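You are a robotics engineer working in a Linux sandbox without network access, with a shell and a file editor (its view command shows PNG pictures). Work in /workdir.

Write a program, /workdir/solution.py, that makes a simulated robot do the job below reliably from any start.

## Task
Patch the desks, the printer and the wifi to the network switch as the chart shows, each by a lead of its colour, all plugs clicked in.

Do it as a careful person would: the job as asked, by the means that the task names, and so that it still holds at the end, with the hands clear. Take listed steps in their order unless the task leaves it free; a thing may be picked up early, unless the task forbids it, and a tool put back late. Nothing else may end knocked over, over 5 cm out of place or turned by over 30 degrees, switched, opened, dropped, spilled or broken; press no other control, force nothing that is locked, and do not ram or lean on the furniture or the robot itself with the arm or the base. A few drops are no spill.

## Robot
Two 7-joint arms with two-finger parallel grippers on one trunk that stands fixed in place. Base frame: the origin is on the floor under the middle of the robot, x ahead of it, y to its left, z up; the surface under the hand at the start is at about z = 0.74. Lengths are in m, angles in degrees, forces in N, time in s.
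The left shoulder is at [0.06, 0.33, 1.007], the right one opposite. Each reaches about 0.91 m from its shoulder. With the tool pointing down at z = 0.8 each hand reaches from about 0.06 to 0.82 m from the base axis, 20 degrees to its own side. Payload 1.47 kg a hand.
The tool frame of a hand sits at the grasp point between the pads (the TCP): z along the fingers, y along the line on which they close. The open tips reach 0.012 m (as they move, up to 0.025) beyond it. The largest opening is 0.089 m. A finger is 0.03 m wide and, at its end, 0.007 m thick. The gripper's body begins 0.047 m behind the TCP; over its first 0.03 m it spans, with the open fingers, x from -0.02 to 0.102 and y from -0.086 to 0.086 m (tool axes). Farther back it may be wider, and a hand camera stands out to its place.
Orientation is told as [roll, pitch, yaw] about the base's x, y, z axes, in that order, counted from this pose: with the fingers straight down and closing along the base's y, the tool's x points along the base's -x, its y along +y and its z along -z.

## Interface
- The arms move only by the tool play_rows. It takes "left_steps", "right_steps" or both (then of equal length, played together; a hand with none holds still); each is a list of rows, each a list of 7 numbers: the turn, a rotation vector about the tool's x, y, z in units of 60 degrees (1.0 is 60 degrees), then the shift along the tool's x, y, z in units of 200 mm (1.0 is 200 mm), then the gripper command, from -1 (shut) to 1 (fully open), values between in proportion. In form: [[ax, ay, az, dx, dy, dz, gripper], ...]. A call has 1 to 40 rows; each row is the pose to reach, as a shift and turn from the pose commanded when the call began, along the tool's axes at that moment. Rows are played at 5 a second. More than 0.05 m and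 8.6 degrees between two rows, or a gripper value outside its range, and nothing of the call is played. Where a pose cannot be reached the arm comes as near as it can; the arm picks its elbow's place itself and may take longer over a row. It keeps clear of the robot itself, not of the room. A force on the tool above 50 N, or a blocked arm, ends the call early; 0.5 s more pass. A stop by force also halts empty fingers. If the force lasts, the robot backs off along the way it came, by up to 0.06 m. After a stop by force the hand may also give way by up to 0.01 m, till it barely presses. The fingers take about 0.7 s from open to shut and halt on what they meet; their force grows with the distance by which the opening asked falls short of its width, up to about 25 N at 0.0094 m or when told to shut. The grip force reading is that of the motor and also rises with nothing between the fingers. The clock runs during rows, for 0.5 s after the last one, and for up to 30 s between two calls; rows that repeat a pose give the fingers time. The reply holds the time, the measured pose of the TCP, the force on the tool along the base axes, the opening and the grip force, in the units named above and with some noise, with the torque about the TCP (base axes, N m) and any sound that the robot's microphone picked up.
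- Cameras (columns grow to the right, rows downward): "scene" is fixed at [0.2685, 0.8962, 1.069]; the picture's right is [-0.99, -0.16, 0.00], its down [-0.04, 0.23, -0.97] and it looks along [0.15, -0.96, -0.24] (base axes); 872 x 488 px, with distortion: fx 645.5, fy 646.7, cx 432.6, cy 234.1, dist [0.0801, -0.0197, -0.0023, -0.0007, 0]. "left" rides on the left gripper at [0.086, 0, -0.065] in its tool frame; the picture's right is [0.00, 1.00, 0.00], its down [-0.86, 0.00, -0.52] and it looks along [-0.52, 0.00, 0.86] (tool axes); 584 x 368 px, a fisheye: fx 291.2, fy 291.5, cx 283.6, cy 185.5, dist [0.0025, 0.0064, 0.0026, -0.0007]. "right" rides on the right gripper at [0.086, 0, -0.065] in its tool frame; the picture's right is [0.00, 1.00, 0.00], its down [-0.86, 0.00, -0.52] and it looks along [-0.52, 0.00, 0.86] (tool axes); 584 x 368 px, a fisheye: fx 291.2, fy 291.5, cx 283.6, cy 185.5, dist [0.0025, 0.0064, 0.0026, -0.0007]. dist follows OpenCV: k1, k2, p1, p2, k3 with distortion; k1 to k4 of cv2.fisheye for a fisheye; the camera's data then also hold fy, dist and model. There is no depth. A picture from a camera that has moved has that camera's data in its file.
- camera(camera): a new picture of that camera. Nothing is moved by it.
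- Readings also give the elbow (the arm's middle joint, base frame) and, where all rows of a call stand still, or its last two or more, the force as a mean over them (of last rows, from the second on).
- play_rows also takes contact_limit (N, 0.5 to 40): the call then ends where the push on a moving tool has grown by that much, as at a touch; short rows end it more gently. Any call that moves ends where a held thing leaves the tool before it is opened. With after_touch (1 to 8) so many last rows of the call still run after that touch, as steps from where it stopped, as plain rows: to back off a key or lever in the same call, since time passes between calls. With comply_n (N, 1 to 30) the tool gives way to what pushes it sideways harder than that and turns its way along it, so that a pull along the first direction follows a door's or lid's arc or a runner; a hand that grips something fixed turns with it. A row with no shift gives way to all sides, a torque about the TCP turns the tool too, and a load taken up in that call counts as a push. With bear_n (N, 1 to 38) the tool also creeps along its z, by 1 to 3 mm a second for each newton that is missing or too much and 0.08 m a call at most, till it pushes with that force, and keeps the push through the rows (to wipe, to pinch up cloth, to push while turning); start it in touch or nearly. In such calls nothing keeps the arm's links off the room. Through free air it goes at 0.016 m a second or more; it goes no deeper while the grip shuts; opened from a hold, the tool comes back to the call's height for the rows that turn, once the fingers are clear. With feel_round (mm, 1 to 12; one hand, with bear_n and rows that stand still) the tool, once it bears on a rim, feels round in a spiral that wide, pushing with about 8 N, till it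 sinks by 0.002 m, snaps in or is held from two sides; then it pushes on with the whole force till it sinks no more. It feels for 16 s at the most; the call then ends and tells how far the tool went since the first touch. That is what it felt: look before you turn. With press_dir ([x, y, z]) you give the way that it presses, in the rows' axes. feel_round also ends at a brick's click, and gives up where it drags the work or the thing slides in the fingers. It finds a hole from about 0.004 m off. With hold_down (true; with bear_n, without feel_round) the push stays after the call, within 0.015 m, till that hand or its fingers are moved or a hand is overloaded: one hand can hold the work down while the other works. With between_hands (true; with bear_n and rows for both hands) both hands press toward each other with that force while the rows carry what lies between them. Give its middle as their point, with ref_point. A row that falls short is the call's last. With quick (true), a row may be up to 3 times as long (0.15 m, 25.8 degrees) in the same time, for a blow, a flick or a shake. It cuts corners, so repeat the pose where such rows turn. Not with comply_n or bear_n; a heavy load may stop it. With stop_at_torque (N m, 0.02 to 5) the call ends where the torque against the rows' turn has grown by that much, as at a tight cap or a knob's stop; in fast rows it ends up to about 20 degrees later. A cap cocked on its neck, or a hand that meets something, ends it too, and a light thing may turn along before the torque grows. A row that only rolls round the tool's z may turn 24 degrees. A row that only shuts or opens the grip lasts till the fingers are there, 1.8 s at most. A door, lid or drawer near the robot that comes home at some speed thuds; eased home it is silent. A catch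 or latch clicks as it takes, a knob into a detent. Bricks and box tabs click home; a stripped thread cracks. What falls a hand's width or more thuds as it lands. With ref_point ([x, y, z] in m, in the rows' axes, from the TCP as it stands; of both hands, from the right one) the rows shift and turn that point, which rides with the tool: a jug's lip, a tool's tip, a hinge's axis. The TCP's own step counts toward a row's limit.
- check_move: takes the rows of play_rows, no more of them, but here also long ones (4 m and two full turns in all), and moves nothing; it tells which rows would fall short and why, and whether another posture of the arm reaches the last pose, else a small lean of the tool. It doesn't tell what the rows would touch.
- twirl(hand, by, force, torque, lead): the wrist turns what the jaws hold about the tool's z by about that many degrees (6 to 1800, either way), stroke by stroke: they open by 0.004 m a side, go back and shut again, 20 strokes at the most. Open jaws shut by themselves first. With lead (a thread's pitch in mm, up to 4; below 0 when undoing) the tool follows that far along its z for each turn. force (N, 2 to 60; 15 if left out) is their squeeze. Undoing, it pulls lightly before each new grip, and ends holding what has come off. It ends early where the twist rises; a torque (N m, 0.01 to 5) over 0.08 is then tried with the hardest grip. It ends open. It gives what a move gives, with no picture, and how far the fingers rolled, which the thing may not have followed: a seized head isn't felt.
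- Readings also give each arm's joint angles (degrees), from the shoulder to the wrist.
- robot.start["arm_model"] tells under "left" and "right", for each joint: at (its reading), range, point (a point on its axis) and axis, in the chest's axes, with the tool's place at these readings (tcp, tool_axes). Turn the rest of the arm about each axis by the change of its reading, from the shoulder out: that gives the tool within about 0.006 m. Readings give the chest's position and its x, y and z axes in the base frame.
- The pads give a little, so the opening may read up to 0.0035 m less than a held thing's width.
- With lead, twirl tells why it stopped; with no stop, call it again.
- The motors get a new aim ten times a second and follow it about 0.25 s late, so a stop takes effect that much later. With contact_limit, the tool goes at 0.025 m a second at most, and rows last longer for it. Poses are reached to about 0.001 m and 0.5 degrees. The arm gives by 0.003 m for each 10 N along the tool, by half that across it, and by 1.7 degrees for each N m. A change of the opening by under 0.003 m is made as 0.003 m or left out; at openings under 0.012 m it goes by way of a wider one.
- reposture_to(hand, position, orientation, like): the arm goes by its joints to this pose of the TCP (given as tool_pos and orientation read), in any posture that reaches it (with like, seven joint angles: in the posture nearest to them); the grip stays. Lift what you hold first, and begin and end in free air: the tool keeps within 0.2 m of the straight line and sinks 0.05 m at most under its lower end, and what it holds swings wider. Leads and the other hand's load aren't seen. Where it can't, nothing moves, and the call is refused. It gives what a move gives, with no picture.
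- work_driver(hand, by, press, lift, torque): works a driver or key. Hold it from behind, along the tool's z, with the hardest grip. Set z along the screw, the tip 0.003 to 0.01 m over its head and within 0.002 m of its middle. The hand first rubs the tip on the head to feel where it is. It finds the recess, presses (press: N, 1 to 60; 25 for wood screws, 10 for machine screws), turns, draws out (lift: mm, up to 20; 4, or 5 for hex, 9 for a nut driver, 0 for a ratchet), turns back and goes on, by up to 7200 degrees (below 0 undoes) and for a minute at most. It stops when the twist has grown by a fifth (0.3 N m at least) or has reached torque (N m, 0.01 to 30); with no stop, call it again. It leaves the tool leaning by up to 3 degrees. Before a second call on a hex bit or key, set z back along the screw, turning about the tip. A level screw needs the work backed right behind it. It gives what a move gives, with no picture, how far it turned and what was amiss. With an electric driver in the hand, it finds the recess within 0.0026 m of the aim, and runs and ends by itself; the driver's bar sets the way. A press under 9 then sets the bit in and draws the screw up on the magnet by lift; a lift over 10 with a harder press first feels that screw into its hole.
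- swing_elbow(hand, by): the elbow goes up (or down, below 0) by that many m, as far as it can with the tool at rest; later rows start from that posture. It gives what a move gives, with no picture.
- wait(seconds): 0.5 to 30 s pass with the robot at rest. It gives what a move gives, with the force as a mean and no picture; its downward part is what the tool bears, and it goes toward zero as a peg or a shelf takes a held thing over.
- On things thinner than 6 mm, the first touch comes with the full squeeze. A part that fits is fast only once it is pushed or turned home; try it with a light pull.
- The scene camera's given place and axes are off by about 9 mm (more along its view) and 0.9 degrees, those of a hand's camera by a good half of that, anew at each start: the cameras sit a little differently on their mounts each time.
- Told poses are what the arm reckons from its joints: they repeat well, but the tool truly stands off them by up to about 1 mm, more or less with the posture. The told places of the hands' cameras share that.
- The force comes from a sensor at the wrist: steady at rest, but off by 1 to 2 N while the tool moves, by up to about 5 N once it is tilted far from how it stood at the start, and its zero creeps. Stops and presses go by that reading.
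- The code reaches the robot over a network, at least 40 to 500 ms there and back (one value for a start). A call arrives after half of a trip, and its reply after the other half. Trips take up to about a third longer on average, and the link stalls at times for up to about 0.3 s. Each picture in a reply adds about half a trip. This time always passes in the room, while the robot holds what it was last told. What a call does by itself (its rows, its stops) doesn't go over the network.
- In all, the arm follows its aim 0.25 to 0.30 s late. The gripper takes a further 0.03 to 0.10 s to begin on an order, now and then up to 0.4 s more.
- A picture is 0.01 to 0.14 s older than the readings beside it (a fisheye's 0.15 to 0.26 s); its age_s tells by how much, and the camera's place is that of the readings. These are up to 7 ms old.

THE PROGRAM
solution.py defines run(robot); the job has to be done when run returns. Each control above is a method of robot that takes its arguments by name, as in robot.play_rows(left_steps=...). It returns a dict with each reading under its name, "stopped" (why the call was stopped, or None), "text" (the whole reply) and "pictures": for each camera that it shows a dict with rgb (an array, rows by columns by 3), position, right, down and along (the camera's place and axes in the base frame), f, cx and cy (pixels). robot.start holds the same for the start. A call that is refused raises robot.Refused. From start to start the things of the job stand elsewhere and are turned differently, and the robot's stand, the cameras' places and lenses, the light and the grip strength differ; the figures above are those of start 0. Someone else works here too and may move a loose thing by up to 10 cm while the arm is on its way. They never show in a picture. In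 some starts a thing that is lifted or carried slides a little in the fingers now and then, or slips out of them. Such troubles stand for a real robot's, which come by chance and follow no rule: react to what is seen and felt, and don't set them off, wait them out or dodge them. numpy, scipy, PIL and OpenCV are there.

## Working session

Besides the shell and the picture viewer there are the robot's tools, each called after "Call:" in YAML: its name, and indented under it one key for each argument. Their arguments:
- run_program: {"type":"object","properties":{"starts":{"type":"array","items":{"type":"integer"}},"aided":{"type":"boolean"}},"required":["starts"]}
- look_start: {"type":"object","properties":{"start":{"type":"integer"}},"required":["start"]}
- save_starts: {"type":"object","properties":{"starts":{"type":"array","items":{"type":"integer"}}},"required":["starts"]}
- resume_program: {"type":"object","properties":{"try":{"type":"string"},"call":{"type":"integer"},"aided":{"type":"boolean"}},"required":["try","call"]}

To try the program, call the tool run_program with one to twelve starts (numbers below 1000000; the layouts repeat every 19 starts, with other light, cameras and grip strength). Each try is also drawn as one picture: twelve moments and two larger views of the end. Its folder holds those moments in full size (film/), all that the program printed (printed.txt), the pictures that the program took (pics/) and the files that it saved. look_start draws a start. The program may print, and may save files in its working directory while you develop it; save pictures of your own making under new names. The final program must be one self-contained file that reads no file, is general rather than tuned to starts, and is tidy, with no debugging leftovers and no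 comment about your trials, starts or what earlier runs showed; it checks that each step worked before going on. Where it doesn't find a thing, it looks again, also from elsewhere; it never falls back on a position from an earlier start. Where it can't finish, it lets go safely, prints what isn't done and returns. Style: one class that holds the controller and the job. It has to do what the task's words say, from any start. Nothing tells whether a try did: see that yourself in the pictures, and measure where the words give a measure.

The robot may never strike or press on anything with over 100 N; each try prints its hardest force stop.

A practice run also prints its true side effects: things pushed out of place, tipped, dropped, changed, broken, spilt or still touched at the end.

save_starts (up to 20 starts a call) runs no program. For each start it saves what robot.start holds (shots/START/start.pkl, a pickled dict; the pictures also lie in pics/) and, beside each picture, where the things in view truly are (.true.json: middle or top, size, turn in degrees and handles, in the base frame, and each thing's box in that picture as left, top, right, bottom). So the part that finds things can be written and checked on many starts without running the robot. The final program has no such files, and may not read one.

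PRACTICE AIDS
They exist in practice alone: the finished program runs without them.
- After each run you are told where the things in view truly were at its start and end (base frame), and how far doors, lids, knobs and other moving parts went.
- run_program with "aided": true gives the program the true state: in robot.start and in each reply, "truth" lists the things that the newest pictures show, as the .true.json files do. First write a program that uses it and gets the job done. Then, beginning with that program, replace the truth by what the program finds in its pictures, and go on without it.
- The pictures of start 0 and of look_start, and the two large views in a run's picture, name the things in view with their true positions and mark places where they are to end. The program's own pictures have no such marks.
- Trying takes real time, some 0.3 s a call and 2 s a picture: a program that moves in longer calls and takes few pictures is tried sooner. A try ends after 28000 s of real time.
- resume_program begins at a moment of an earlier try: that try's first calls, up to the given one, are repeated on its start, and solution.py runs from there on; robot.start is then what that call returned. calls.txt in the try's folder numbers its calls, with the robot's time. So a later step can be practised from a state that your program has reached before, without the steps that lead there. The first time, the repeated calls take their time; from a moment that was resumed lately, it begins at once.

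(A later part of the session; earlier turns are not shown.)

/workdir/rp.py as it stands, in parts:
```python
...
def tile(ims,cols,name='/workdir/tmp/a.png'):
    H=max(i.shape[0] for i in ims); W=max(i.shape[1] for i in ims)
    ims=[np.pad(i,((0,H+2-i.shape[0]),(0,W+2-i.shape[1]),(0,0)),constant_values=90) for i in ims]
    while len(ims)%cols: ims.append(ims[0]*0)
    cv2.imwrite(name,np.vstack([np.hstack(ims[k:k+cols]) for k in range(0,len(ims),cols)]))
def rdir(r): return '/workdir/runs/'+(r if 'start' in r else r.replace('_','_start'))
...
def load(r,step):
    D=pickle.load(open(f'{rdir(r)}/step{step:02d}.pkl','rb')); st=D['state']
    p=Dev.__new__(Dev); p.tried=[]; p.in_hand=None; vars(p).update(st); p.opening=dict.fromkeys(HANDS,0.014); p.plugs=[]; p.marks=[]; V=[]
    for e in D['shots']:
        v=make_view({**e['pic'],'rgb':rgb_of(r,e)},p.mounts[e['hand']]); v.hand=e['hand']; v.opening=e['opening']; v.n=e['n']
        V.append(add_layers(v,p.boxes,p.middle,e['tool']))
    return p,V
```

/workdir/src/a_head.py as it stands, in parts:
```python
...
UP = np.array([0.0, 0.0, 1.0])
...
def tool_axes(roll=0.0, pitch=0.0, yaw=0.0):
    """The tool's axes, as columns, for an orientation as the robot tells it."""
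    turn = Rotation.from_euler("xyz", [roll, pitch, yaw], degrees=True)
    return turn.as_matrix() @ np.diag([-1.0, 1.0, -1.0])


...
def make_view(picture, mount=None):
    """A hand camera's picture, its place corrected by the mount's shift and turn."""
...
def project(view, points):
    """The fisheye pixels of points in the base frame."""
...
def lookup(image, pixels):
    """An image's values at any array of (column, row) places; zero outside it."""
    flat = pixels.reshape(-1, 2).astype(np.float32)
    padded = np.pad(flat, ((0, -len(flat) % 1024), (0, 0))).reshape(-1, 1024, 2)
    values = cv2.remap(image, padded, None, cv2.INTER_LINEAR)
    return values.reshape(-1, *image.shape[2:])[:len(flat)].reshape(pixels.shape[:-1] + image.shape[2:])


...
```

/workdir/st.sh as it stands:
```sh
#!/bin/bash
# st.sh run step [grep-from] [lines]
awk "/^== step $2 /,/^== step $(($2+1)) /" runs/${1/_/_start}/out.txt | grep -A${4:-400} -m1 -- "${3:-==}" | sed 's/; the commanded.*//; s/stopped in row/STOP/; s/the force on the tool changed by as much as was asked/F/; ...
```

View /workdir/runs/019_start1/film.png

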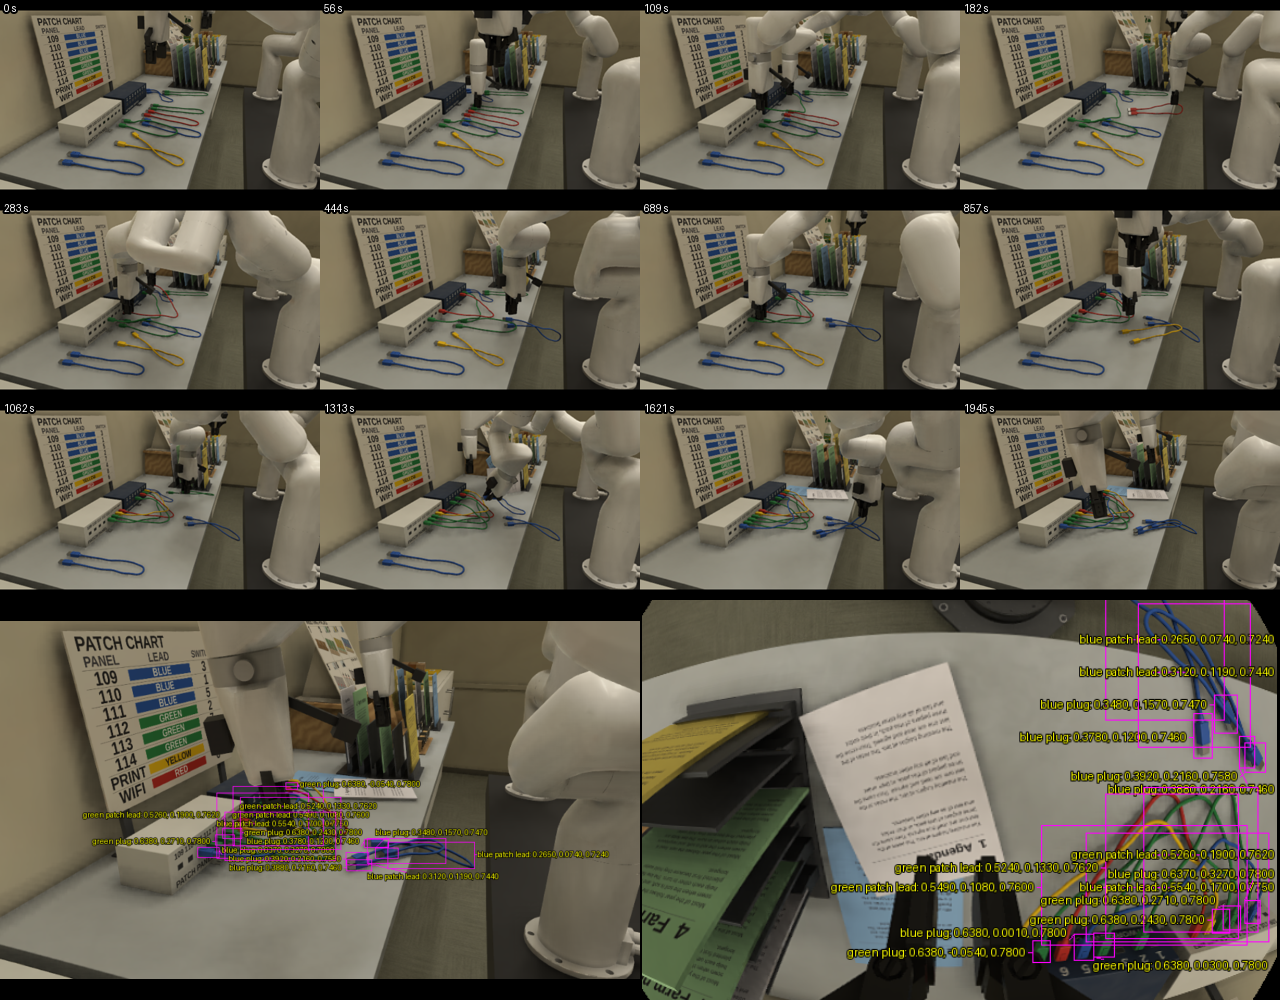

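```bash
cd /workdir && cat rp.py | head -40; cat > eb.py <<'EOF'
import re,glob,sys
for f in sorted(glob.glob(f'runs/{sys.argv[1]}*/out.txt')):
    o=[]
    for s in open(f).read().split('== step ')[1:]:
        e={h:min([float(x) for x in re.findall(rf' {h} n=.* ez=(\S+)',s)] or [2]) for h in 'lr'}
        if min(e.values())<1.2: o.append(f"{s.split()[0]}:"+''.join(f'{h}{v:.2f}' for h,v in e.items() if v<1.2))
    print(f.split('/')[1],' '.join(o))
EOF
python3 eb.py 019; J=1 ./st.sh 019_1 15 "fp\|find_partner" 44 | grep "^#.* r n" | sed 's/F=.*J=/J=/' | cut -c1-130 | head -24; ls shots | tr '\n' ' '; ls shots/1 shots/1/pics
```

```text
import subprocess; subprocess.run('cat /workdir/src/[a-z]_*.py > /workdir/tmp/dev.py',shell=True)
exec(open('/workdir/tmp/dev.py').read())
import json,glob
def tile(ims,cols,name='/workdir/tmp/a.png'):
    H=max(i.shape[0] for i in ims); W=max(i.shape[1] for i in ims)
    ims=[np.pad(i,((0,H+2-i.shape[0]),(0,W+2-i.shape[1]),(0,0)),constant_values=90) for i in ims]
    while len(ims)%cols: ims.append(ims[0]*0)
    cv2.imwrite(name,np.vstack([np.hstack(ims[k:k+cols]) for k in range(0,len(ims),cols)]))
def rdir(r): return '/workdir/runs/'+(r if 'start' in r else r.replace('_','_start'))
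def pics(r,hand): return sorted(glob.glob(f'{rdir(r)}/pics/*_{hand}.png'))
def rdpic(f):
    d=json.load(open(f[:-3]+'json')); d['rgb']=cv2.imread(f)[:,:,::-1]; return d
def rgb_of(r,e):
    if 'png' in e: return cv2.imdecode(e['png'],1)
    for f in pics(r,e['hand']):
        if np.allclose(json.load(open(f[:-3]+'json'))['position'],e['pic']['position'],atol=6e-5) and abs(json.load(open(f[:-3]+'json'))['age_s']-e['pic']['age_s'])<1e-3: return rdpic(f)['rgb']
def load(r,step):
    D=pickle.load(open(f'{rdir(r)}/step{step:02d}.pkl','rb')); st=D['state']
    p=Dev.__new__(Dev); p.tried=[]; p.in_hand=None; vars(p).update(st); p.opening=dict.fromkeys(HANDS,0.014); p.plugs=[]; p.marks=[]; V=[]
    for e in D['shots']:
        v=make_view({**e['pic'],'rgb':rgb_of(r,e)},p.mounts[e['hand']]); v.hand=e['hand']; v.opening=e['opening']; v.n=e['n']
        V.append(add_layers(v,p.boxes,p.middle,e['tool']))
    return p,V
019_start1 0:l1.16r1.10 1:r1.08 2:l1.13r1.09 3:l1.17r1.03 4:l1.18r1.09 5:l1.12r1.09 6:l1.14r1.11 7:l1.18r1.09 8:l1.17r1.10 9:l1.07r1.09 10:l1.16r1.11 11:l1.07r1.10 12:l1.13r1.09 13:l1.15r1.10 14:l1.11r1.09 15:l1.11r1.07 16:l1.17r1.07 17:l1.13r1.10 18:l1.08r1.09 19:l1.17r1.09 20:l1.17r1.10 21:l1.17r1.10 22:l1.17r1.10 23:l1.17r1.06 24:l1.19r1.17 25:l1.17r1.10 26:l1.17r1.09
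019_start2 0:l1.15r1.16 1:l1.18r1.19 2:l1.17 3:l1.17 4:l1.17 5:l1.15r1.19 6:l1.07 7:l1.16 8:l1.10r1.10 9:l1.17 10:l1.06 11:l1.17r1.17 12:l1.11 13:l1.17 14:l1.15r1.19 15:l1.18 16:l1.17 18:l1.17 19:l1.10 20:l1.17 21:l1.17
019_start4 0:r1.11 1:r1.19 2:l1.17r1.18 8:r1.07 9:l1.19r1.15 10:r1.19 11:r1.12 12:r1.19 13:l1.16 17:r1.16 18:r1.19 19:r1.08 20:r1.11 21:r1.10
019_start6 0:r1.15 1:r1.19 3:r1.17 6:l1.17 7:r1.18 8:r1.14 9:r1.15 11:r1.17 13:r1.19 14:r1.19 16:r1.18 19:l1.18r1.17 21:l1.12r1.16 22:l1.17 23:l1.17
019_start7 0:l1.17r1.12 1:l1.17 2:l1.08r1.16 3:l1.16 4:l1.17 5:l1.11r1.16 6:l1.17 7:l1.11 8:l1.17 9:l1.17r1.18 10:l1.16 11:l1.11 12:l1.16 13:l1.10r1.18 14:l1.17 16:l1.17 17:l1.19 18:l1.16 19:l1.16 20:l1.16
019_start9 0:l1.12r1.17 1:l1.18r1.17 2:l1.12r1.15 3:l1.12r1.17 4:l1.13r1.17 5:l1.18r1.17 6:l1.17r1.13 7:l1.18r1.17 8:l1.08r1.09 9:l1.18r1.08 10:l1.07r1.14 11:l1.18r1.17 12:l1.09r1.15 13:l1.18r1.17 14:l1.09r1.16 15:l1.14r1.08 16:l1.18r1.07
#787 t=1307.7 r n=5 p=[0.4993,-0.1206,0.8527] o=[-0.5,-0.4,23.2] J=[134,-54,-94,118,-60,71,-138] ez=1.17
#788 t=1308.9 r n=3 p=[0.4962,-0.1298,0.8914] o=[0.2,-0.4,21.5] J=[130,-52,-89,118,-55,74,-139] ez=1.19
#790 t=1311.7 r n=3 p=[0.5039,-0.1388,0.8991] o=[0.1,0.0,29.0] J=[129,-54,-87,116,-56,77,-147] ez=1.18
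#792 t=1313.4 r n=5 p=[0.6184,-0.0745,0.9046] o=[0.3,0.3,29.5] J=[158,-60,-102,81,-58,84,-155] ez=1.15
#794 t=1315.4 r n=6 p=[0.4704,-0.072,0.9041] o=[-0.1,-0.1,29.3] J=[138,-52,-88,115,-55,76,-139] ez=1.19
#796 t=1317.0 r n=4 p=[0.4695,-0.1571,0.9054] o=[-0.1,-0.1,29.3] J=[121,-54,-81,124,-55,77,-146] ez=1.19
#798 t=1320.5 r n=6 p=[0.4944,-0.1276,0.8445] o=[-0.1,0.1,18.6] J=[133,-55,-95,120,-60,70,-133] ez=1.17
#800 t=1321.5 r n=1 p=[0.4943,-0.127,0.8301] o=[-0.1,0.1,19.2] J=[134,-55,-97,120,-62,69,-133] ez=1.17
#801 t=1325.4 r n=16 cl=3 p=[0.4941,-0.1266,0.7665] o=[0.3,0.1,20.0] J=[137,-60,-105,121,-69,63,-131] ez=1.14
#802 t=1326.4 r n=1 p=[0.4939,-0.1267,0.7665] o=[0.4,-0.4,20.0] J=[137,-60,-105,121,-69,62,-131] ez=1.14
#803 t=1331.3 r n=6 cl=4 p=[0.4934,-0.1269,0.8749] o=[0.4,0.1,20.0] J=[131,-53,-91,118,-57,73,-136] ez=1.18
#804 t=1336.5 r n=5 cl=4 p=[0.4931,-0.127,0.9694] o=[0.4,0.1,20.0] J=[128,-49,-81,111,-48,83,-140] ez=1.21
#805 t=1339.8 r n=13 p=[0.4538,0.002,0.9705] o=[-0.1,-0.4,0.1] J=[152,-42,-91,103,-43,79,-110] ez=1.23
#806 t=1347.6 r n=9 cl=4 p=[0.5883,0.0008,0.8541] o=[0.3,-0.1,-0.3] J=[169,-59,-112,82,-55,76,-119] ez=1.14
#819 t=1363.4 r n=1 p=[0.5883,0.0008,0.8543] o=[0.3,-0.1,-0.4] J=[169,-59,-112,82,-55,76,-119] ez=1.14
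0 1 10 11 12 13 14 15 16 17 18 2 3 4 5 6 7 8 9 shots/1:
pics
start.pkl

shots/1/pics:
000_left.json
000_left.png
000_left.true.json
000_right.json
000_right.png
000_right.true.json
000_scene.json
000_scene.png
000_scene.true.json
```

```bash
cd /workdir && python3 - <<'EOF'
exec(open('/workdir/rp.py').read())
C=pickle.load(open('data/cal2.pkl','rb'))
print({s:(round(float(b['panel'][0]),2),round(float(b['panel'][1]+b['switch'][1])/2,2)) for s,(b,m) in C.items()})
ims=[]
for s in (1,):
    b=C[s][0]; mid=(b['panel'][:3]+b['switch'][:3])/2-0.04*UP
    p,V=load('019_1',0)
    for k in (1,3,9,7):
        v=V[k]; im=np.uint8(v.rgb[:,:,::-1]).copy()
        for z,col in ((0.0,(0,255,0)),(0.22,(255,0,255)),(0.30,(0,255,255))):
            c=np.array([[-0.30,-0.70,z],[-0.05,-0.70,z],[-0.05,-0.45,z],[-0.30,-0.45,z],[-0.30,-0.70,z]])+p.middle
            pts=np.vstack([np.linspace(a,bb,20) for a,bb in zip(c[:-1],c[1:])]); q=project(v,pts)
            for u in q:
                if np.all(np.abs(u)<2000): cv2.circle(im,(int(u[0]),int(u[1])),1,col,-1)
        ims.append(im)
tile(ims,2)
EOF
```

```text
{0: (0.55, 0.05), 1: (0.65, 0.15), 2: (0.6, 0.05), 3: (0.65, 0.05), 4: (0.65, 0.05), 5: (0.65, 0.1), 6: (0.65, 0.05), 7: (0.6, 0.1), 8: (0.55, 0.1), 9: (0.65, 0.1), 10: (0.65, 0.05), 11: (0.55, 0.05), 12: (0.55, 0.05), 13: (0.65, 0.05), 14: (0.55, 0.05), 15: (0.55, 0.1), 16: (0.55, 0.05), 17: (0.7, 0.1), 18: (0.6, 0.1)}
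```

View /workdir/tmp/a.png

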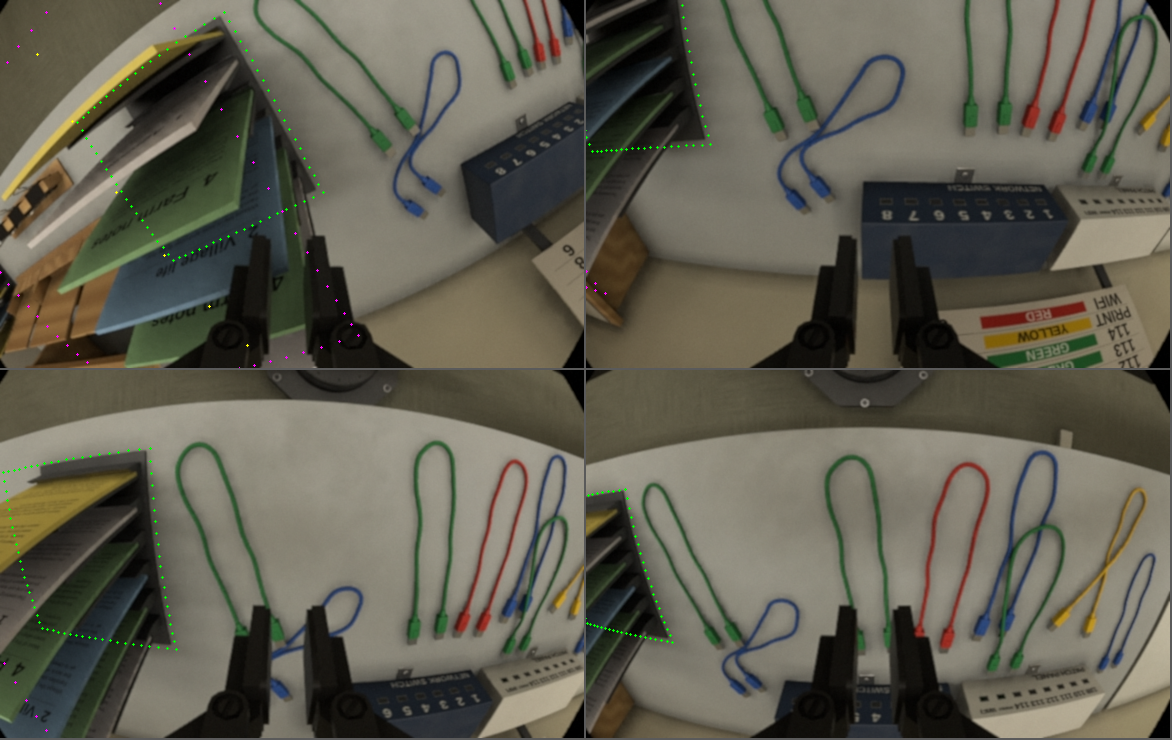

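```bash
cd /workdir && python3 - <<'EOF'
exec(open('/workdir/rp.py').read())
C=pickle.load(open('data/cal2.pkl','rb'))
ims=[]
for s in (1,5,17,0,9,12):
    b=C[s][0]; mid=(b['panel'][:3]+b['switch'][:3])/2-0.04*UP
    d=json.load(open(f'shots/{s}/pics/000_scene.json')); im=cv2.imread(f'shots/{s}/pics/000_scene.png')
    R=np.array([d['right'],d['down'],d['along']]); K=np.array([[d['f'],0,d['cx']],[0,d['fy'],d['cy']],[0,0,1]])
    pr=lambda P: cv2.projectPoints((P-d['position'])@R.T,np.zeros(3),np.zeros(3),K,np.array(d['dist']))[0][:,0]
    c0=pr(mid[None]+[-0.17,-0.455,0.17])[0]; k=2
    im=cv2.resize(im,None,fx=k,fy=k)
    for z,col in ((0.0,(0,255,0)),(0.2,(255,0,255)),(0.25,(255,255,0)),(0.30,(0,255,255))):
        for u in pr(np.linspace([-0.30,-0.455,z],[-0.05,-0.455,z],12)+mid): cv2.circle(im,(int(u[0]*k),int(u[1]*k)),2,col,-1)
    im=np.pad(im,((300,300),(300,300),(0,0))); x,y=int(c0[0]*k)+300,int(c0[1]*k)+300
    ims.append(im[y-190:y+190,x-200:x+200])
tile(ims,3)
EOF
```

```text
(no output)
```

View /workdir/tmp/a.png

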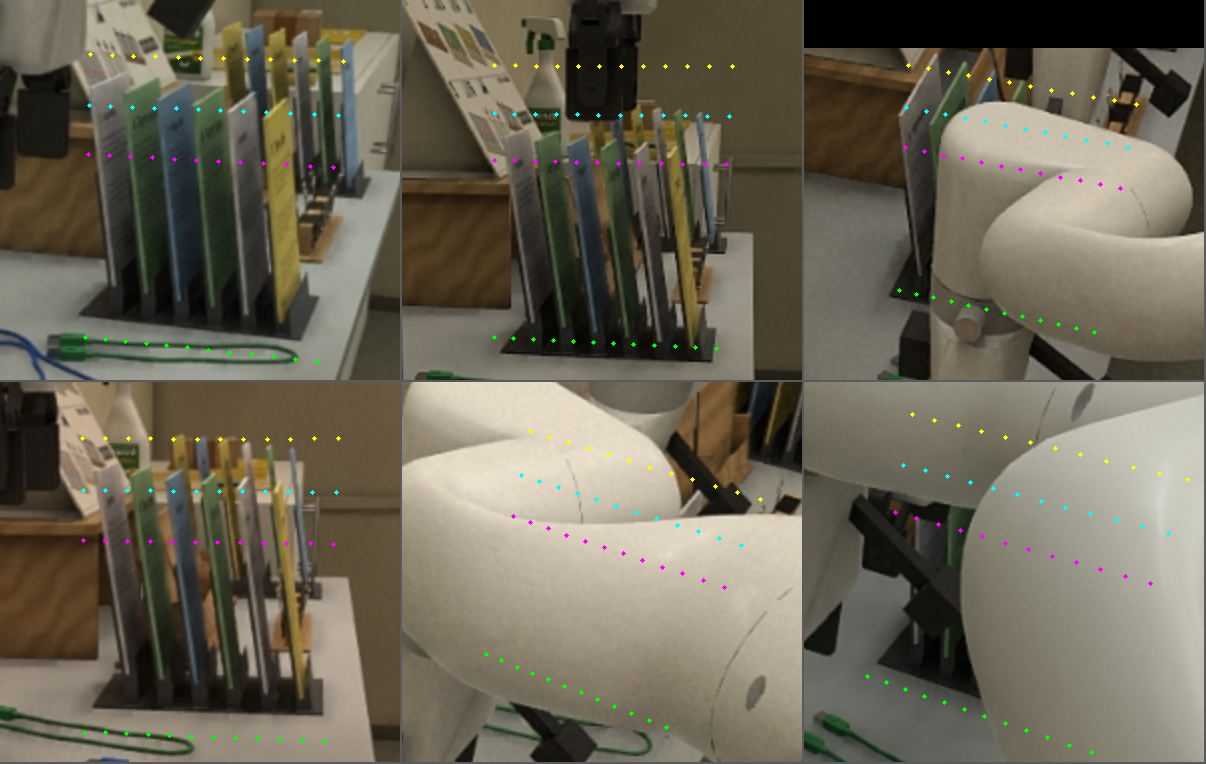

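```bash
cd /workdir && J=1 ./st.sh 019_1 11 "< pick" 16 | sed 's/F=.*J=/J=/' | cut -c1-170; echo; for a in "019_4 8" "019_4 19" "019_9 9" "019_9 15"; do echo "-- $a"; J=1 ./st.sh $a | grep "^#.* r n" | sed 's/F=.*J=/J=/; s/ n=[0-9]*//; s/t=[0-9.]* //; s/cl=. //' | awk '{split($0,a,"ez="); e=a[2]+0; if (e<1.16 && prev>=1.16) {print last; print $0; c=1} else if (c) {print; c=0}; prev=e; last=$0}' | cut -c1-110; done
```

```text
< pick True
#581 t=979.7 l n=3 cl=4 p=[0.5328,-0.1749,0.82] o=[0.3,-0.2,18.6] J=[23,67,54,55,-49,77,-96] ez=1.09
#582 t=982.4 l n=3 cl=4 p=[0.5072,-0.13,0.8203] o=[-0.1,0.2,26.0] J=[10,58,57,78,-49,70,-84] ez=1.14
#583 t=985.8 l n=4 cl=4 p=[0.4549,-0.0837,0.8197] o=[-19.9,0.1,36.2] J=[-12,41,60,118,-62,32,-57] ez=1.21
#584 t=987.5 r n=12 p=[0.4436,-0.3312,0.9933] o=[-0.2,0.4,-27.2] J=[-4,-17,4,130,1,68,-154] ez=1.30 STOP 6 (right hand): the force on the tool passed its limit at 50 N (t
#586 t=988.6 r n=9 p=[0.4546,-0.3245,0.9933] o=[-0.1,0.4,-25.9] J=[-4,-15,4,128,1,67,-154] ez=1.30 STOP 2 (right hand): the force on the tool passed its limit at 50 N (th
#588 t=989.9 r n=8 p=[0.4634,-0.2901,0.9899] o=[-1.0,1.8,-17.3] J=[-1,-12,6,125,1,68,-158] ez=1.30 STOP 3 (right hand): the force on the tool passed its limit at 57 N (th
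#590 t=992.7 r n=7 p=[0.4625,-0.2739,0.9819] o=[-2.0,2.7,-10.5] J=[96,-44,-69,122,-40,84,-128] ez=1.23 STOP 3 (right hand): the force on the tool passed its limit at 71 N
< find_partner (B,{colour=1 pose=[0.5649 -0.2045 0.7469 0.0 6.7 13.3] score=0.5995})
> pick B {hand=right flip=0 pose=[0.5566 -0.2064 0.7674 0.0 0.0 13.3] opening=0.0280 back=0.0085 depth=0.0040 cost=0.0257} {colour=1 pose=[0.5649 -0.2045 0.7469 0.0 6.7 1
#592 t=995.6 r n=8 p=[0.4625,-0.2649,0.9774] o=[-2.2,3.4,-7.9] J=[98,-43,-70,121,-40,84,-129] ez=1.23 STOP 2 (right hand): the force on the tool passed its limit at 72 N 
< pick False
#593 t=996.9 r n=3 p=[0.4688,-0.2601,0.9221] o=[-3.5,0.0,-8.0] J=[100,-43,-76,128,-46,74,-126] ez=1.23
#594 t=998.7 l n=3 cl=4 p=[0.435,-0.0651,0.8198] o=[-39.9,0.2,40.2] J=[-13,33,52,126,-122,12,5] ez=1.24
#595 t=999.5 r n=6 p=[0.47,-0.2586,0.9228] o=[-5.0,-1.1,-8.5] J=[100,-41,-76,128,-47,74,-124] ez=1.24 STOP 2 (right hand): the force on the tool passed its limit at 74 N 
#597 t=1000.6 r n=8 p=[0.4707,-0.2555,0.9206] o=[-4.4,-0.2,-8.0] J=[101,-41,-77,128,-46,74,-125] ez=1.24 STOP 2 (right hand): the force on the tool passed its limit at 65
#599 t=1001.8 r n=6 p=[0.4734,-0.234,0.916] o=[-4.1,0.2,-4.1] J=[106,-41,-79,126,-46,73,-127] ez=1.24 STOP 3 (right hand): the force on the tool passed its limit at 65 N 

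-- 019_4 8
#389 r p=[0.4627,-0.1311,0.9049] o=[0.2,0.0,32.2] J=[125,-55,-82,123,-56,78,-145] ez=1.18
#391 r p=[0.61,-0.1254,0.9053] o=[-0.1,0.0,32.3] J=[148,-59,-98,89,-59,83,-159] ez=1.15
#393 r p=[0.4843,-0.1093,0.8448] o=[0.2,0.1,25.9] J=[135,-55,-94,120,-60,70,-138] ez=1.17
#395 r p=[0.4852,-0.1086,0.8301] o=[-0.3,-0.4,25.9] J=[136,-57,-96,120,-63,70,-136] ez=1.16
#396 r p=[0.484,-0.1097,0.7665] o=[0.1,0.1,25.9] J=[139,-61,-104,121,-70,64,-134] ez=1.14
#397 r p=[0.484,-0.1098,0.7667] o=[0.1,0.1,25.9] J=[139,-61,-104,121,-70,64,-134] ez=1.14
#400 r p=[0.4525,-0.015,0.9701] o=[-0.1,0.0,0.1] J=[147,-42,-88,106,-43,80,-111] ez=1.22
#401 r p=[0.588,-0.0145,0.8547] o=[-0.1,0.0,0.2] J=[166,-59,-110,84,-56,76,-120] ez=1.14
#415 r p=[0.588,-0.0148,0.8548] o=[-0.1,0.0,0.1] J=[166,-59,-110,84,-56,76,-120] ez=1.14
-- 019_4 19
#997 r p=[0.5901,0.0132,0.8555] o=[0.0,0.3,-180.0] J=[-110,-52,125,80,43,70,10] ez=1.17
#999 r p=[0.6048,0.0131,0.8204] o=[-0.4,0.0,180.0] J=[-114,-56,127,78,46,68,9] ez=1.14
#1000 r p=[0.6049,0.0134,0.801] o=[0.3,-0.2,179.9] J=[-114,-58,128,77,47,67,9] ez=1.13
-- 019_9 9
-- 019_9 15
#931 r p=[0.5879,0.0627,0.8544] o=[-0.3,-0.1,-0.1] J=[17,48,32,71,-25,67,-130] ez=1.17
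#933 r p=[0.603,0.0634,0.8208] o=[0.3,-0.9,-0.1] J=[17,52,30,70,-27,64,-131] ez=1.15
#934 r p=[0.6025,0.0635,0.8001] o=[0.1,-0.5,0.1] J=[18,54,30,70,-27,62,-131] ez=1.14
```

```bash
cd /workdir && python3 - <<'EOF'
import pickle,numpy as np
np.set_printoptions(precision=3,suppress=True,linewidth=150)
S=pickle.load(open('shots/1/start.pkl','rb'))
m=S['arm_model']; print(type(m), m.keys()); print(m['right'])
EOF
```

```text
<class 'dict'> dict_keys(['left', 'right'])
{'at': [61.7, -22.95, -22.5, 115.26, -8.55, 86.06, -138.55], 'range': [[-175.0, 175.0], [-116.0, 118.0], [-175.0, 175.0], [-3.0, 181.0], [-175.0, 175.0], [-95.0, 178.0], [-175.0, 175.0]], 'point': [[0.06, -0.33, 0.0], [0.06, -0.33, 0.0], [0.0058, -0.4306, 0.2698], [0.0447, -0.4008, 0.2887], [0.3125, -0.1801, 0.3422], [0.3125, -0.1801, 0.3422], [0.3696, -0.1297, 0.2453]], 'axis': [[0.0, 0.0, 1.0], [-0.8805, 0.4741, 0.0], [-0.1849, -0.3433, 0.9208], [-0.6464, 0.7483, 0.1492], [0.7484, 0.6599, -0.0671], [-0.6613, 0.7501, 0.001], [0.0006, 0.0018, -1.0]], 'slides': [False, False, False, False, False, False, False], 'tcp': [0.3697, -0.1294, 0.0955], 'tool_axes': [[-1.0, 0.0008, -0.0006], [0.0008, 1.0, 0.0018], [0.0006, 0.0018, -1.0]]}
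```

```bash
cd /workdir && cat > fk.py <<'EOF'
import pickle,numpy as np,re,glob,sys
from scipy.spatial.transform import Rotation as Ro
M=pickle.load(open('/workdir/shots/1/start.pkl','rb'))['arm_model']
def fk(h,J):
    m=M[h]; P=np.array(m['point']+[m['tcp']]); Ax=np.array(m['axis'])
    for i in range(7):
        R=Ro.from_rotvec(Ax[i]/np.linalg.norm(Ax[i])*np.radians(J[i]-m['at'][i])); P[i+1:]=R.apply(P[i+1:]-P[i])+P[i]
        if i<6: Ax[i+1:]=R.apply(Ax[i+1:])
    return P+[0,0,1.007],Ax
def clear(J,mid):
    P,Ax=fk('right',J); e=P[3]; w=P[4]; k=w-Ax[4]*((w-e)@Ax[4])
    pts=np.vstack([np.linspace(P[0],P[2],6),np.linspace(e,k,3),np.linspace(k,w,12),np.linspace(w,P[6],4)])
    lo=np.array([mid[0]-0.29,mid[1]-0.68,0]); hi=np.array([mid[0]-0.03,mid[1]-0.465,0.975])
    return np.linalg.norm(np.maximum(np.maximum(lo-pts,pts-hi),0),axis=1).min()
if __name__=='__main__':
  for f in sorted(glob.glob(f'/workdir/runs/{sys.argv[1]}*/out.txt')):
    mid=pickle.load(open(f.replace('out.txt','step00.pkl'),'rb'))['state']['middle']; o=[]
    for s in open(f).read().split('== step ')[1:]:
        R=[(clear(eval(m[2]),mid),m[1],m[3]) for m in re.finditer(r'#(\d+) t=\S+ r n=.* J=(\[.*?\]) ez=(\S+)',s)]
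        if R and min(R)[0]<float(sys.argv[2]): o.append(f"{s.split()[0]}#{min(R)[1]}:{min(R)[0]*1000:.0f}(ez{min(R)[2]})")
    print(f.split('/')[3],mid[:2].round(2),' '.join(o))
EOF
python3 fk.py 019 0.11; grep -m2 "leant" runs/019_start1/out.txt | cut -c1-260
```

```text
019_start1 [0.65 0.15] 12#649:79(ez1.25) 15#801:87(ez1.14) 16#891:97(ez1.07)
019_start2 [0.6  0.05] 
019_start4 [0.65 0.05] 
019_start6 [0.65 0.05] 2#160:88(ez1.21) 3#211:61(ez1.17) 4#262:87(ez1.20) 25#1314:92(ez1.29)
019_start7 [0.6 0.1] 6#377:108(ez1.30) 9#508:83(ez1.29) 12#712:67(ez1.28)
019_start9 [0.65 0.1 ] 4#255:110(ez1.30) 11#704:71(ez1.29)
      #833 t=1380.1 r n=3 cl=None p=[0.6181, 0.0014, 0.8081] o=[-0.2, 6.1, 0.0] F=[-2.4, -0.1, -5.1] w=0.0143 J=[176, -72, -109, 65, -60, 85, -125] ez=1.08 the right forearm leant on something, up to 48 N stopped in row 3 (right hand): the arm was blocked (for
      #834 t=1381.3 r n=3 cl=None p=[0.6118, 0.0015, 0.8043] o=[-0.1, 5.8, -0.1] F=[0.4, -0.7, -0.1] w=0.0143 J=[174, -72, -109, 68, -61, 84, -124] ez=1.08 the right forearm leant on something, up to 43 N
```

```bash
cd /workdir && cat > ps.py <<'EOF'
import re,glob,sys
for f in sorted(glob.glob(f'runs/{sys.argv[1]}*/out.txt')):
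    for s in open(f).read().split('== step ')[1:]:
        for m in re.finditer(r'(> push \[.*?)< insert (\w+)\n  inhand (.*?)\n',s,re.S):
            P=re.findall(r'> push \[\S+ (\S+) (\S+) (\S+) (\S+)\]\n(.*?)< push (\S+)',m[1],re.S)
            if len(P)<int(sys.argv[2]): continue
            h=re.search(r' ([lr]) n=.*?p=\[\S+, (\S+),.*?o=\[\S+ \S+ (\S+)\]',P[0][4]); F=max(abs(float(x)) for x in re.findall(r'F=\[(\S+),',m[1]))
            def a(p): return ''.join(f'{n}{float(v)*k:+.0f}' for n,v,k in zip('yzrp',p[:4],(1000,1000,1,1)) if abs(float(v)*k)>0.6)+':'+(f'{float(p[5])*1000:.1f}' if p[5]!='inf' else '*')
            print(f.split('/')[1][9:]+':'+s.split()[0],h[1]+('F' if abs(float(h[3]))>90 else ''),f'y{float(h[2]):.2f}',m[3],f'F{F:.0f}',' '.join(map(a,P))[:130])
EOF
python3 ps.py 019 2
```

```text
(no output)
```

```bash
cd /workdir && ./st.sh 019_9 6 "> push" 6; grep -m2 -B2 "inhand" runs/019_start9/out.txt | cut -c1-120
```

```text
> push [0.0000 0.0000 0.0005 0.0 0.0]
#387 t=634.4 r n=2 p=[0.6094,-0.0497,0.7999] o=[0.2,0.9,0.4] F=[-0.3,-0.8,-0.4] w=0.0144
#388 t=635.6 r n=3 p=[0.6169,-0.0479,0.8005] o=[-0.6,0.9,0.0] F=[-9.8,-1.5,2.0] w=0.0144
#389 t=636.3 r n=1 p=[0.617,-0.0477,0.8005] o=[-0.7,0.9,-0.3] F=[-14.2,-2.0,1.2] w=0.0144
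#390 t=637.7 r n=4 p=[0.6094,-0.0479,0.8006] o=[-0.6,0.7,0.1] F=[-0.4,-0.9,-0.1] w=0.0144
< push 0.0038
> push [0.0000 0.0000 0.0030 0.0 0.0]
      #75 t=110.2 l n=1 cl=None p=[0.6274, 0.2217, 0.8001] o=[0.2, 1.5, 0.5] F=[-0.1, -0.3, 0.2] w=0.0203 J=[-39, 59, 68
      #76 t=112.9 l n=3 cl=4 p=[0.6268, 0.2213, 0.8558] o=[0.1, 1.4, 0.6] F=[0.1, -0.3, -0.1] w=0.0203 J=[-40, 54, 71, 9
  inhand a9.4 b20.1 p-2.4
--
      #89 t=126.1 r n=1 cl=None p=[0.6266, -0.1044, 0.8006] o=[0.1, 1.3, 0.3] F=[0.4, -0.5, 0.0] w=0.0203 J=[9, 40, 16, 
      #90 t=128.9 r n=3 cl=4 p=[0.6266, -0.1038, 0.8552] o=[0.1, 1.3, 0.3] F=[0.6, -0.5, -0.2] w=0.0203 J=[8, 35, 18, 88
  inhand a9.1 b19.1 p0.2
```

```bash
cd /workdir && sed -i 's|r.(> push \\\[.\*?)< insert (\\w+)\\n  inhand (.\*?)\\n.|r"(> push \\[.*?)(  )inhand (.*?)\\n"|' ps.py && sed -n 4p ps.py && python3 ps.py 019 2
```

```text
        for m in re.finditer(r"(> push \[.*?)(  )inhand (.*?)\n",s,re.S):
1:2 r y-0.03 a9.1 b20.4 p-0.0 F26 :4.3 z+3:*
1:6 l y0.24 a10.0 b19.6 p8.8 F28 :5.4 z+3:5.2 p+6:18.2
1:10 l y0.22 a7.5 b21.3 p0.5 F10 :3.9 z+3:*
1:15 r y0.00 a8.6 b20.4 p0.2 F16 :3.8 z+3:4.3 p+6:2.7 p-6:-0.3 z-2:0.3 z+6:3.6 y+2:0.1 y-2:0.6 z-4:0.2 r+5:0.5 r-5:4.2 p+12:-1.3 p-12:1.2 z+8:3.1 y+2z+3:3.1 y-2z+3
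1:16 r y0.00 a11.4 b23.2 p-10.2 F22 :2.6 z+3:2.3 p+6:3.0 p-6:2.4 z-2:1.7 z+6:0.1 y+2:0.1 y-2:*
2:5 r y-0.07 a4.8 b20.3 p-1.0 F32 :0.9 z+3:4.4 z+6:1.5 z+3p+6:5.3 z+6p+6:1.5 z+3p+12:3.4 p+6:5.5 z+8p+6:1.4 y+2z+3p+6:1.7 y-2z+3p+6:5.4 z-2p+6:*
2:6 l y0.20 a9.8 b19.6 p0.5 F24 :4.6 z+3:5.3 p+6:5.4 z+3p+6:4.7 p+12:4.5 z-2p+6:3.3 z+6p+6:1.4 y+2p+6:1.2 y-2p+6:*
2:8 l y0.12 a8.4 b20.8 p0.0 F25 :4.0 z+3:*
2:11 r y-0.04 a9.3 b19.7 p0.5 F20 :4.9 z+3:*
2:20 r y-0.13 a9.3 b19.5 p7.1 F26 :4.8 z+3:5.3 p+6:*
4:8 r y-0.02 a8.5 b21.2 p-1.4 F23 :4.3 z+3:*
4:10 rF y-0.13 a9.3 b21.2 p0.0 F21 :5.1 z+3:*
4:11 l y0.11 a8.6 b20.5 p-1.2 F16 :4.1 z+3:*
4:19 l y0.26 a8.5 b19.8 p-2.4 F23 :3.5 z+3:4.4 z+6:*
4:19 rF y0.01 a7.6 b20.7 p0.0 F23 :2.8 z+3:4.0 z+6:2.4 z+3p+6:1.9 z+3p-6:3.2 z+8:-2.0 y+2z+3:-1.8 y-2z+3:3.9 z-2:-1.8 z+3r+5:0.6 z+3r-5:0.9 z+3p+12:1.8 z+3p-12:2.2 
4:20 r y0.01 a7.8 b21.3 p-2.6 F27 :5.1 z+3:*
6:6 l y0.23 a1.0 b27.7 p-10.7 F47 :7.6 z+3:7.4 p+6:3.6 p-6:*
6:9 r y-0.13 a8.4 b20.4 p-0.0 F17 :3.8 z+3:4.4 p+6:5.1 z+3p+6:5.0 p+12:4.1 z-2p+6:1.5 z+6p+6:4.1 y+2p+6:1.1 y-2p+6:5.1 z-4p+6:1.2 r+5p+6:3.1 r-5p+6:3.0 p+18:3.4 p-6
6:19 l y0.20 a9.4 b19.5 p0.2 F28 :4.4 z+3:*
7:9 rF y0.04 a8.4 b21.0 p0.0 F17 :-0.0 z+3:*
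7:9 l y0.25 a9.4 b20.9 p-0.5 F21 :4.7 z+3:5.1 p+6:*
7:11 r y-0.08 a8.4 b20.5 p-1.0 F27 :3.4 z+3:4.6 z+6:*
7:11 l y0.14 a7.7 b21.1 p-0.5 F23 :3.6 z+3:*
7:13 l y0.19 a7.8 b20.8 p0.2 F24 :3.5 z+3:4.2 z+6:-0.0 z+3p+6:3.5 z+3p-6:3.1 z+8:0.1 y+2z+3:*
7:13 r y-0.02 a8.5 b20.2 p-0.7 F27 :3.7 z+3:3.7 p+6:4.3 p-6:1.9 z-2:1.2 z+6:*
9:4 r y-0.08 a8.4 b20.5 p-1.4 F22 :3.9 z+3:*
9:6 r y-0.05 a8.6 b19.8 p-0.7 F26 :3.8 z+3:4.6 z+6:4.9 z+3p+6:4.2 z+3p-6:3.3 z+8:0.9 y+2z+3:*
9:8 r y0.04 a8.8 b20.1 p0.5 F23 :3.9 z+3:5.1 z+6:1.5 z+3p+6:*
9:12 r y-0.02 a8.7 b19.8 p0.2 F24 :3.4 z+3:4.2 z+6:1.1 z+3p+6:4.5 z+3p-6:3.2 z+8:1.4 y+2z+3:*
9:15 r y0.06 a9.3 b20.3 p0.7 F22 :4.3 z+3:5.5 z+6:*
9:15 l y0.31 a9.3 b20.6 p0.5 F25 :4.6 z+3:5.2 p+6:*
```

```bash
cd /workdir && cat > ps2.py <<'EOF'
import re,glob,sys,pickle,numpy as np
for f in sorted(glob.glob(f'runs/{sys.argv[1]}*/out.txt')):
    st=pickle.load(open(f.replace('out.txt','step00.pkl'),'rb'))['state']; o={'l':[],'r':[]}
    for s in open(f).read().split('== step ')[1:]:
        for m in re.finditer(r"(> push \[.*?)(  )inhand a(\S+) b(\S+) p(.*?)\n",s,re.S):
            n=m[1].count('> push [')
            q=re.search(r'< push_home True\n.* ([lr]) n=.*p=(\[.*?\]) o=(\[.*?\]) F=(\[.*?\]) w=(\S+)',m[1])
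            if not q: continue
            b=st['boxes']['panel' if q[1]=='l' else 'switch']; p=eval(q[2]); dy=(p[1]-b[1]+0.014+0.014)%0.028-0.014
            pi=np.radians(float(m[5])); oo=eval(q[3])
            o[q[1]].append(f"{n}:{dy*1000:+.1f},{(p[2]-0.78)*1000-float(m[4]):+.1f}"+('w' if float(q[5])>0.01465 else ''))
    for h in o: print(f.split('/')[1][9:],h,' '.join(o[h]))
EOF
python3 ps2.py 019; ./st.sh 019_9 12 "push_home True" 28 | cut -c1-130
```

```text
1 l 1:-0.4,-0.1 1:-0.2,+0.7 1:-0.6,+3.1 2:-0.5,+1.7 1:-0.3,-1.1 1:-0.3,+0.5
1 r 1:-0.3,-0.0 2:+0.1,+2.5 1:-0.5,+0.6 1:-0.4,+0.1 1:-0.6,+0.1 8:-0.2,+0.8
2 l 1:-0.5,+0.5 1:-0.5,-0.4 1:-1.0,+1.2 9:-0.8,+4.0 2:-0.6,+3.0 1:-0.5,+1.1 1:-0.4,+0.2 1:-0.6,+2.4
2 r 1:+0.3,+0.2 1:+0.4,+0.0 11:+0.7,+0.9 1:+0.7,-0.2 1:+0.4,+0.4 2:+0.5,+1.2 1:+0.8,-0.0 3:+0.6,+2.4
4 l 1:+0.4,+1.2 1:+0.1,-0.4 1:+0.2,+0.4 1:+0.2,+1.0 2:+0.1,+0.2 1:+0.5,+1.6 1:-0.0,-0.2 3:-0.1,+2.0
4 r 1:+0.4,+0.1 1:+0.1,+0.2 2:+0.5,+1.1 2:+0.4,+1.5 1:+0.5,+0.3 1:+0.2,-0.1 1:+0.4,+0.9 2:+0.7,+2.1
6 l 1:+0.2,+0.2 4:+0.4,-2.9 1:+0.1,-0.8 1:+0.1,+0.8 2:-0.5,+1.7
6 r 1:-0.1,+0.1 1:-0.0,-0.2 1:-0.1,+1.9 1:-0.2,+2.6 1:-0.1,+0.1
7 l 1:-0.7,+0.5 1:-0.6,-0.1 1:-0.2,-0.1 1:-0.6,-0.0 3:-1.0,-0.7 2:-1.0,+1.9 7:-1.0,+0.8
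7 r 1:-0.0,-1.7 1:-0.1,+0.2 1:-0.4,-1.2 1:-0.0,+0.4 2:-0.0,+2.4 3:-0.1,+3.0 6:+0.1,+2.0
9 l 1:+0.1,-0.2 1:+0.1,-0.1 1:-0.4,+1.1 1:+0.1,+0.1 1:-0.5,+0.1 1:+0.2,+0.2 1:+0.5,+0.1 3:+0.0,+1.5
9 r 1:+0.5,+1.4 1:+0.2,+0.2 2:+0.7,+2.2 7:+1.0,+2.6 4:+0.8,+3.4 1:+0.4,+0.1 7:+0.8,+3.5 3:+0.4,+2.8
< push_home True
#773 t=1241.0 l n=1 p=[0.6261,0.1934,0.8032] o=[0.3,0.6,-0.5] F=[-1.7,0.0,0.5] w=0.0144
#774 t=1242.0 l n=1 p=[0.6265,0.1939,0.8032] o=[0.4,0.6,-0.5] F=[-0.9,2.1,0.4] w=0.0203
#775 t=1244.7 l n=3 cl=4 p=[0.626,0.1929,0.8552] o=[0.3,0.6,-0.5] F=[-0.9,-0.1,0.4] w=0.0203
inhand a9.1 b23.1 p-1.0
< insert True
#776 t=1245.5 r n=1 p=[0.589,-0.0208,0.8543] o=[0.1,0.0,0.1] F=[-0.3,-0.6,-0.6] w=0.0144
#778 t=1247.7 r n=2 cl=4 p=[0.6038,-0.0214,0.8199] o=[0.1,0.0,0.1] F=[-0.2,-0.5,-0.6] w=0.0144
#779 t=1249.4 r n=6 cl=3 p=[0.6034,-0.0209,0.8001] o=[0.0,-0.4,0.1] F=[-0.2,-0.7,-0.7] w=0.0144
> push [0.0000 0.0000 0.0005 0.0 0.0]
#780 t=1250.6 r n=3 p=[0.6094,-0.0204,0.7998] o=[0.0,-0.3,0.1] F=[-0.5,-0.5,-0.8] w=0.0144
#781 t=1251.8 r n=3 p=[0.6163,-0.0205,0.8001] o=[-0.1,0.1,0.0] F=[-8.3,-2.0,1.4] w=0.0144
#782 t=1252.6 r n=1 p=[0.6161,-0.0203,0.7998] o=[-0.4,-0.6,-0.2] F=[-10.8,-2.2,-0.7] w=0.0144
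#783 t=1254.0 r n=4 p=[0.6087,-0.0203,0.8001] o=[-0.3,-0.3,-0.3] F=[0.0,-0.7,-0.7] w=0.0144
< push 0.0034
> push [0.0000 0.0000 0.0030 0.0 0.0]
#784 t=1254.9 r n=2 p=[0.6088,-0.0213,0.8034] o=[0.1,-0.1,0.2] F=[-0.1,-0.6,-0.8] w=0.0144
#785 t=1256.2 r n=3 p=[0.6169,-0.0205,0.8008] o=[0.1,0.0,0.2] F=[-6.6,-3.1,-0.9] w=0.0144
#786 t=1257.0 r n=1 p=[0.6169,-0.0203,0.8007] o=[-0.1,-0.3,0.1] F=[-8.5,-1.6,-2.6] w=0.0144
#787 t=1257.8 r n=1 p=[0.6169,-0.0202,0.8007] o=[-0.1,-0.3,0.0] F=[-15.2,-3.6,-1.1] w=0.0144
#788 t=1259.6 r n=6 p=[0.6081,-0.0215,0.8028] o=[0.0,-0.5,-0.1] F=[-0.1,-1.0,-1.1] w=0.0144
< push 0.0042
> push [0.0000 0.0000 0.0055 0.0 0.0]
#789 t=1260.5 r n=2 p=[0.6086,-0.0203,0.8047] o=[0.0,0.1,0.3] F=[0.1,-0.8,-1.1] w=0.0144
#790 t=1261.9 r n=4 p=[0.6138,-0.0196,0.8048] o=[0.0,0.0,0.1] F=[-13.5,-3.0,2.2] w=0.0144
#791 t=1263.3 r n=4 p=[0.6088,-0.021,0.8057] o=[0.3,-0.4,0.1] F=[-0.1,-0.6,-1.0] w=0.0144
< push 0.0011
> push [0.0000 0.0000 0.0030 0.0 6.0]
#792 t=1264.3 r n=2 p=[0.611,-0.0203,0.8068] o=[-0.1,6.0,0.1] F=[0.0,-0.6,-1.0] w=0.0144
```

```bash
cd /workdir && cat > ih5.py <<'EOF'
exec(open('/workdir/rp.py').read()); import re
ims=[]
for a in sys.argv[1:]:
    r,st,h=a.split(':'); D=pickle.load(open(f'{rdir(r)}/step{int(st):02d}.pkl','rb'))
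    e=[e for e in D['shots'] if e['hand'][0]==h and e['opening']>0.0141 and abs(e['tool'][2]-0.855)<0.004 and e['opening']<0.016][-1]
    v=make_view({**e['pic'],'rgb':cv2.imdecode(e['png'],1)},D['state']['mounts'][e['hand']]); t=e['tool']; ax=tool_axes(*t[3:])
    xs,ys=np.meshgrid(np.arange(-0.012,0.042,0.0002),np.arange(-0.011,0.011,0.0002),indexing='ij')
    im=lookup(v.rgb,project(v,t[:3]+np.stack([-xs,ys,0*xs+0.0145],-1)@ax.T))[::-1,::-1,::-1]; im=np.uint8(255*(im/255).clip(0,1)**0.6).copy()
    cv2.putText(im,a[4:],(2,12),0,0.45,(255,0,255),1); ims.append(im)
tile(ims,11)
EOF
python3 ih5.py 019_9:0:r 019_9:2:r 019_9:10:r 019_9:4:r 019_9:6:r 019_9:8:r 019_9:12:r 019_9:15:r 019_9:0:l 019_9:12:l 019_9:15:l 019_7:0:r 019_7:5:r 019_7:11:r 019_7:13:r 019_7:0:l 019_7:9:l 019_7:13:l 019_2:0:l 019_2:6:l 019_6:9:r 019_6:6:l
```

```text
(no output)
```

View /workdir/tmp/a.png

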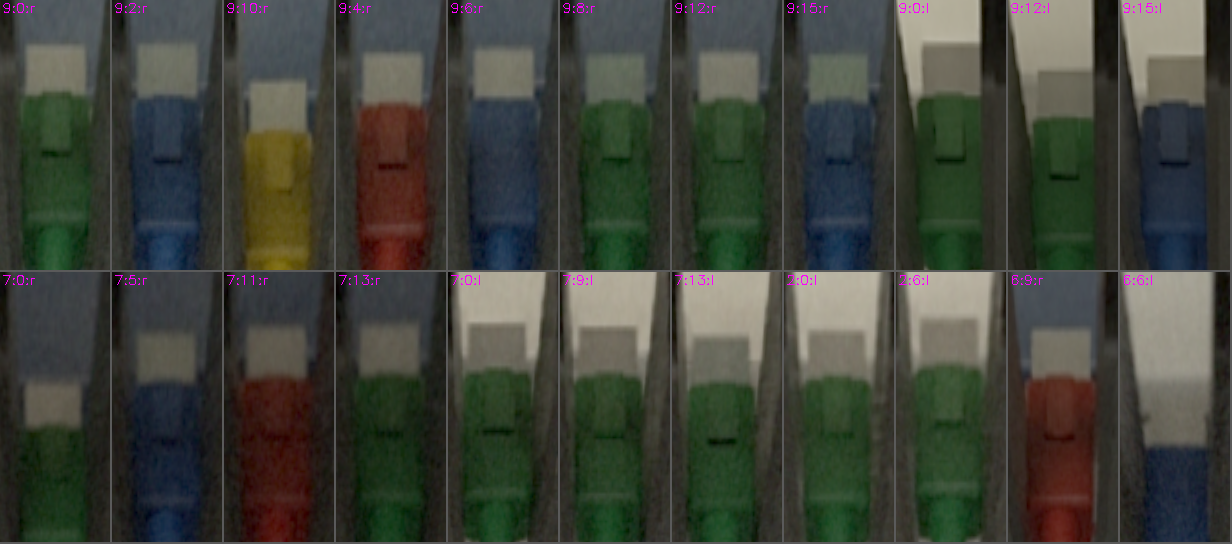

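```bash
cd /workdir && python3 - <<'EOF'
exec(open('/workdir/rp.py').read())
ims=[]
for r,st,h in (('019_2',0,'l'),):
    D=pickle.load(open(f'{rdir(r)}/step{int(st):02d}.pkl','rb'))
    e=[e for e in D['shots'] if e['hand'][0]==h and e['opening']>0.0141 and abs(e['tool'][2]-0.855)<0.004 and e['opening']<0.016][-1]
    v=make_view({**e['pic'],'rgb':cv2.imdecode(e['png'],1)},D['state']['mounts'][e['hand']]); t=e['tool']; ax=tool_axes(*t[3:])
    for x in (0.015,0.007,-0.007):
        c=0.00018; zs,ys=np.meshgrid(np.arange(-0.03,0.04,c),np.arange(-0.036,0.036,c),indexing='ij')
        im=lookup(v.rgb,project(v,t[:3]+np.stack([0*zs+x,ys,zs],-1)@ax.T))[:,:,::-1]; im=np.uint8(255*(im/160).clip(0,1)**0.55).copy()
        for y in np.arange(-0.035,0.036,0.007): cv2.line(im,(int((y+0.036)/c),0),(int((y+0.036)/c),10),(255,0,255),1)
        for y in (-0.021,0.021): cv2.line(im,(int((y+0.036)/c),int((0.0145+0.03)/c)),(int((y+0.036)/c),int((0.0265+0.03)/c)),(0,255,255),1)
        for z in np.arange(-0.025,0.04,0.005): cv2.putText(im,f'{z*1000:.0f}',(2,int((z+0.03)/c)+4),0,0.35,(255,0,255),1)
        ims.append(im)
tile(ims,3)
EOF
```

```text
(no output)
```

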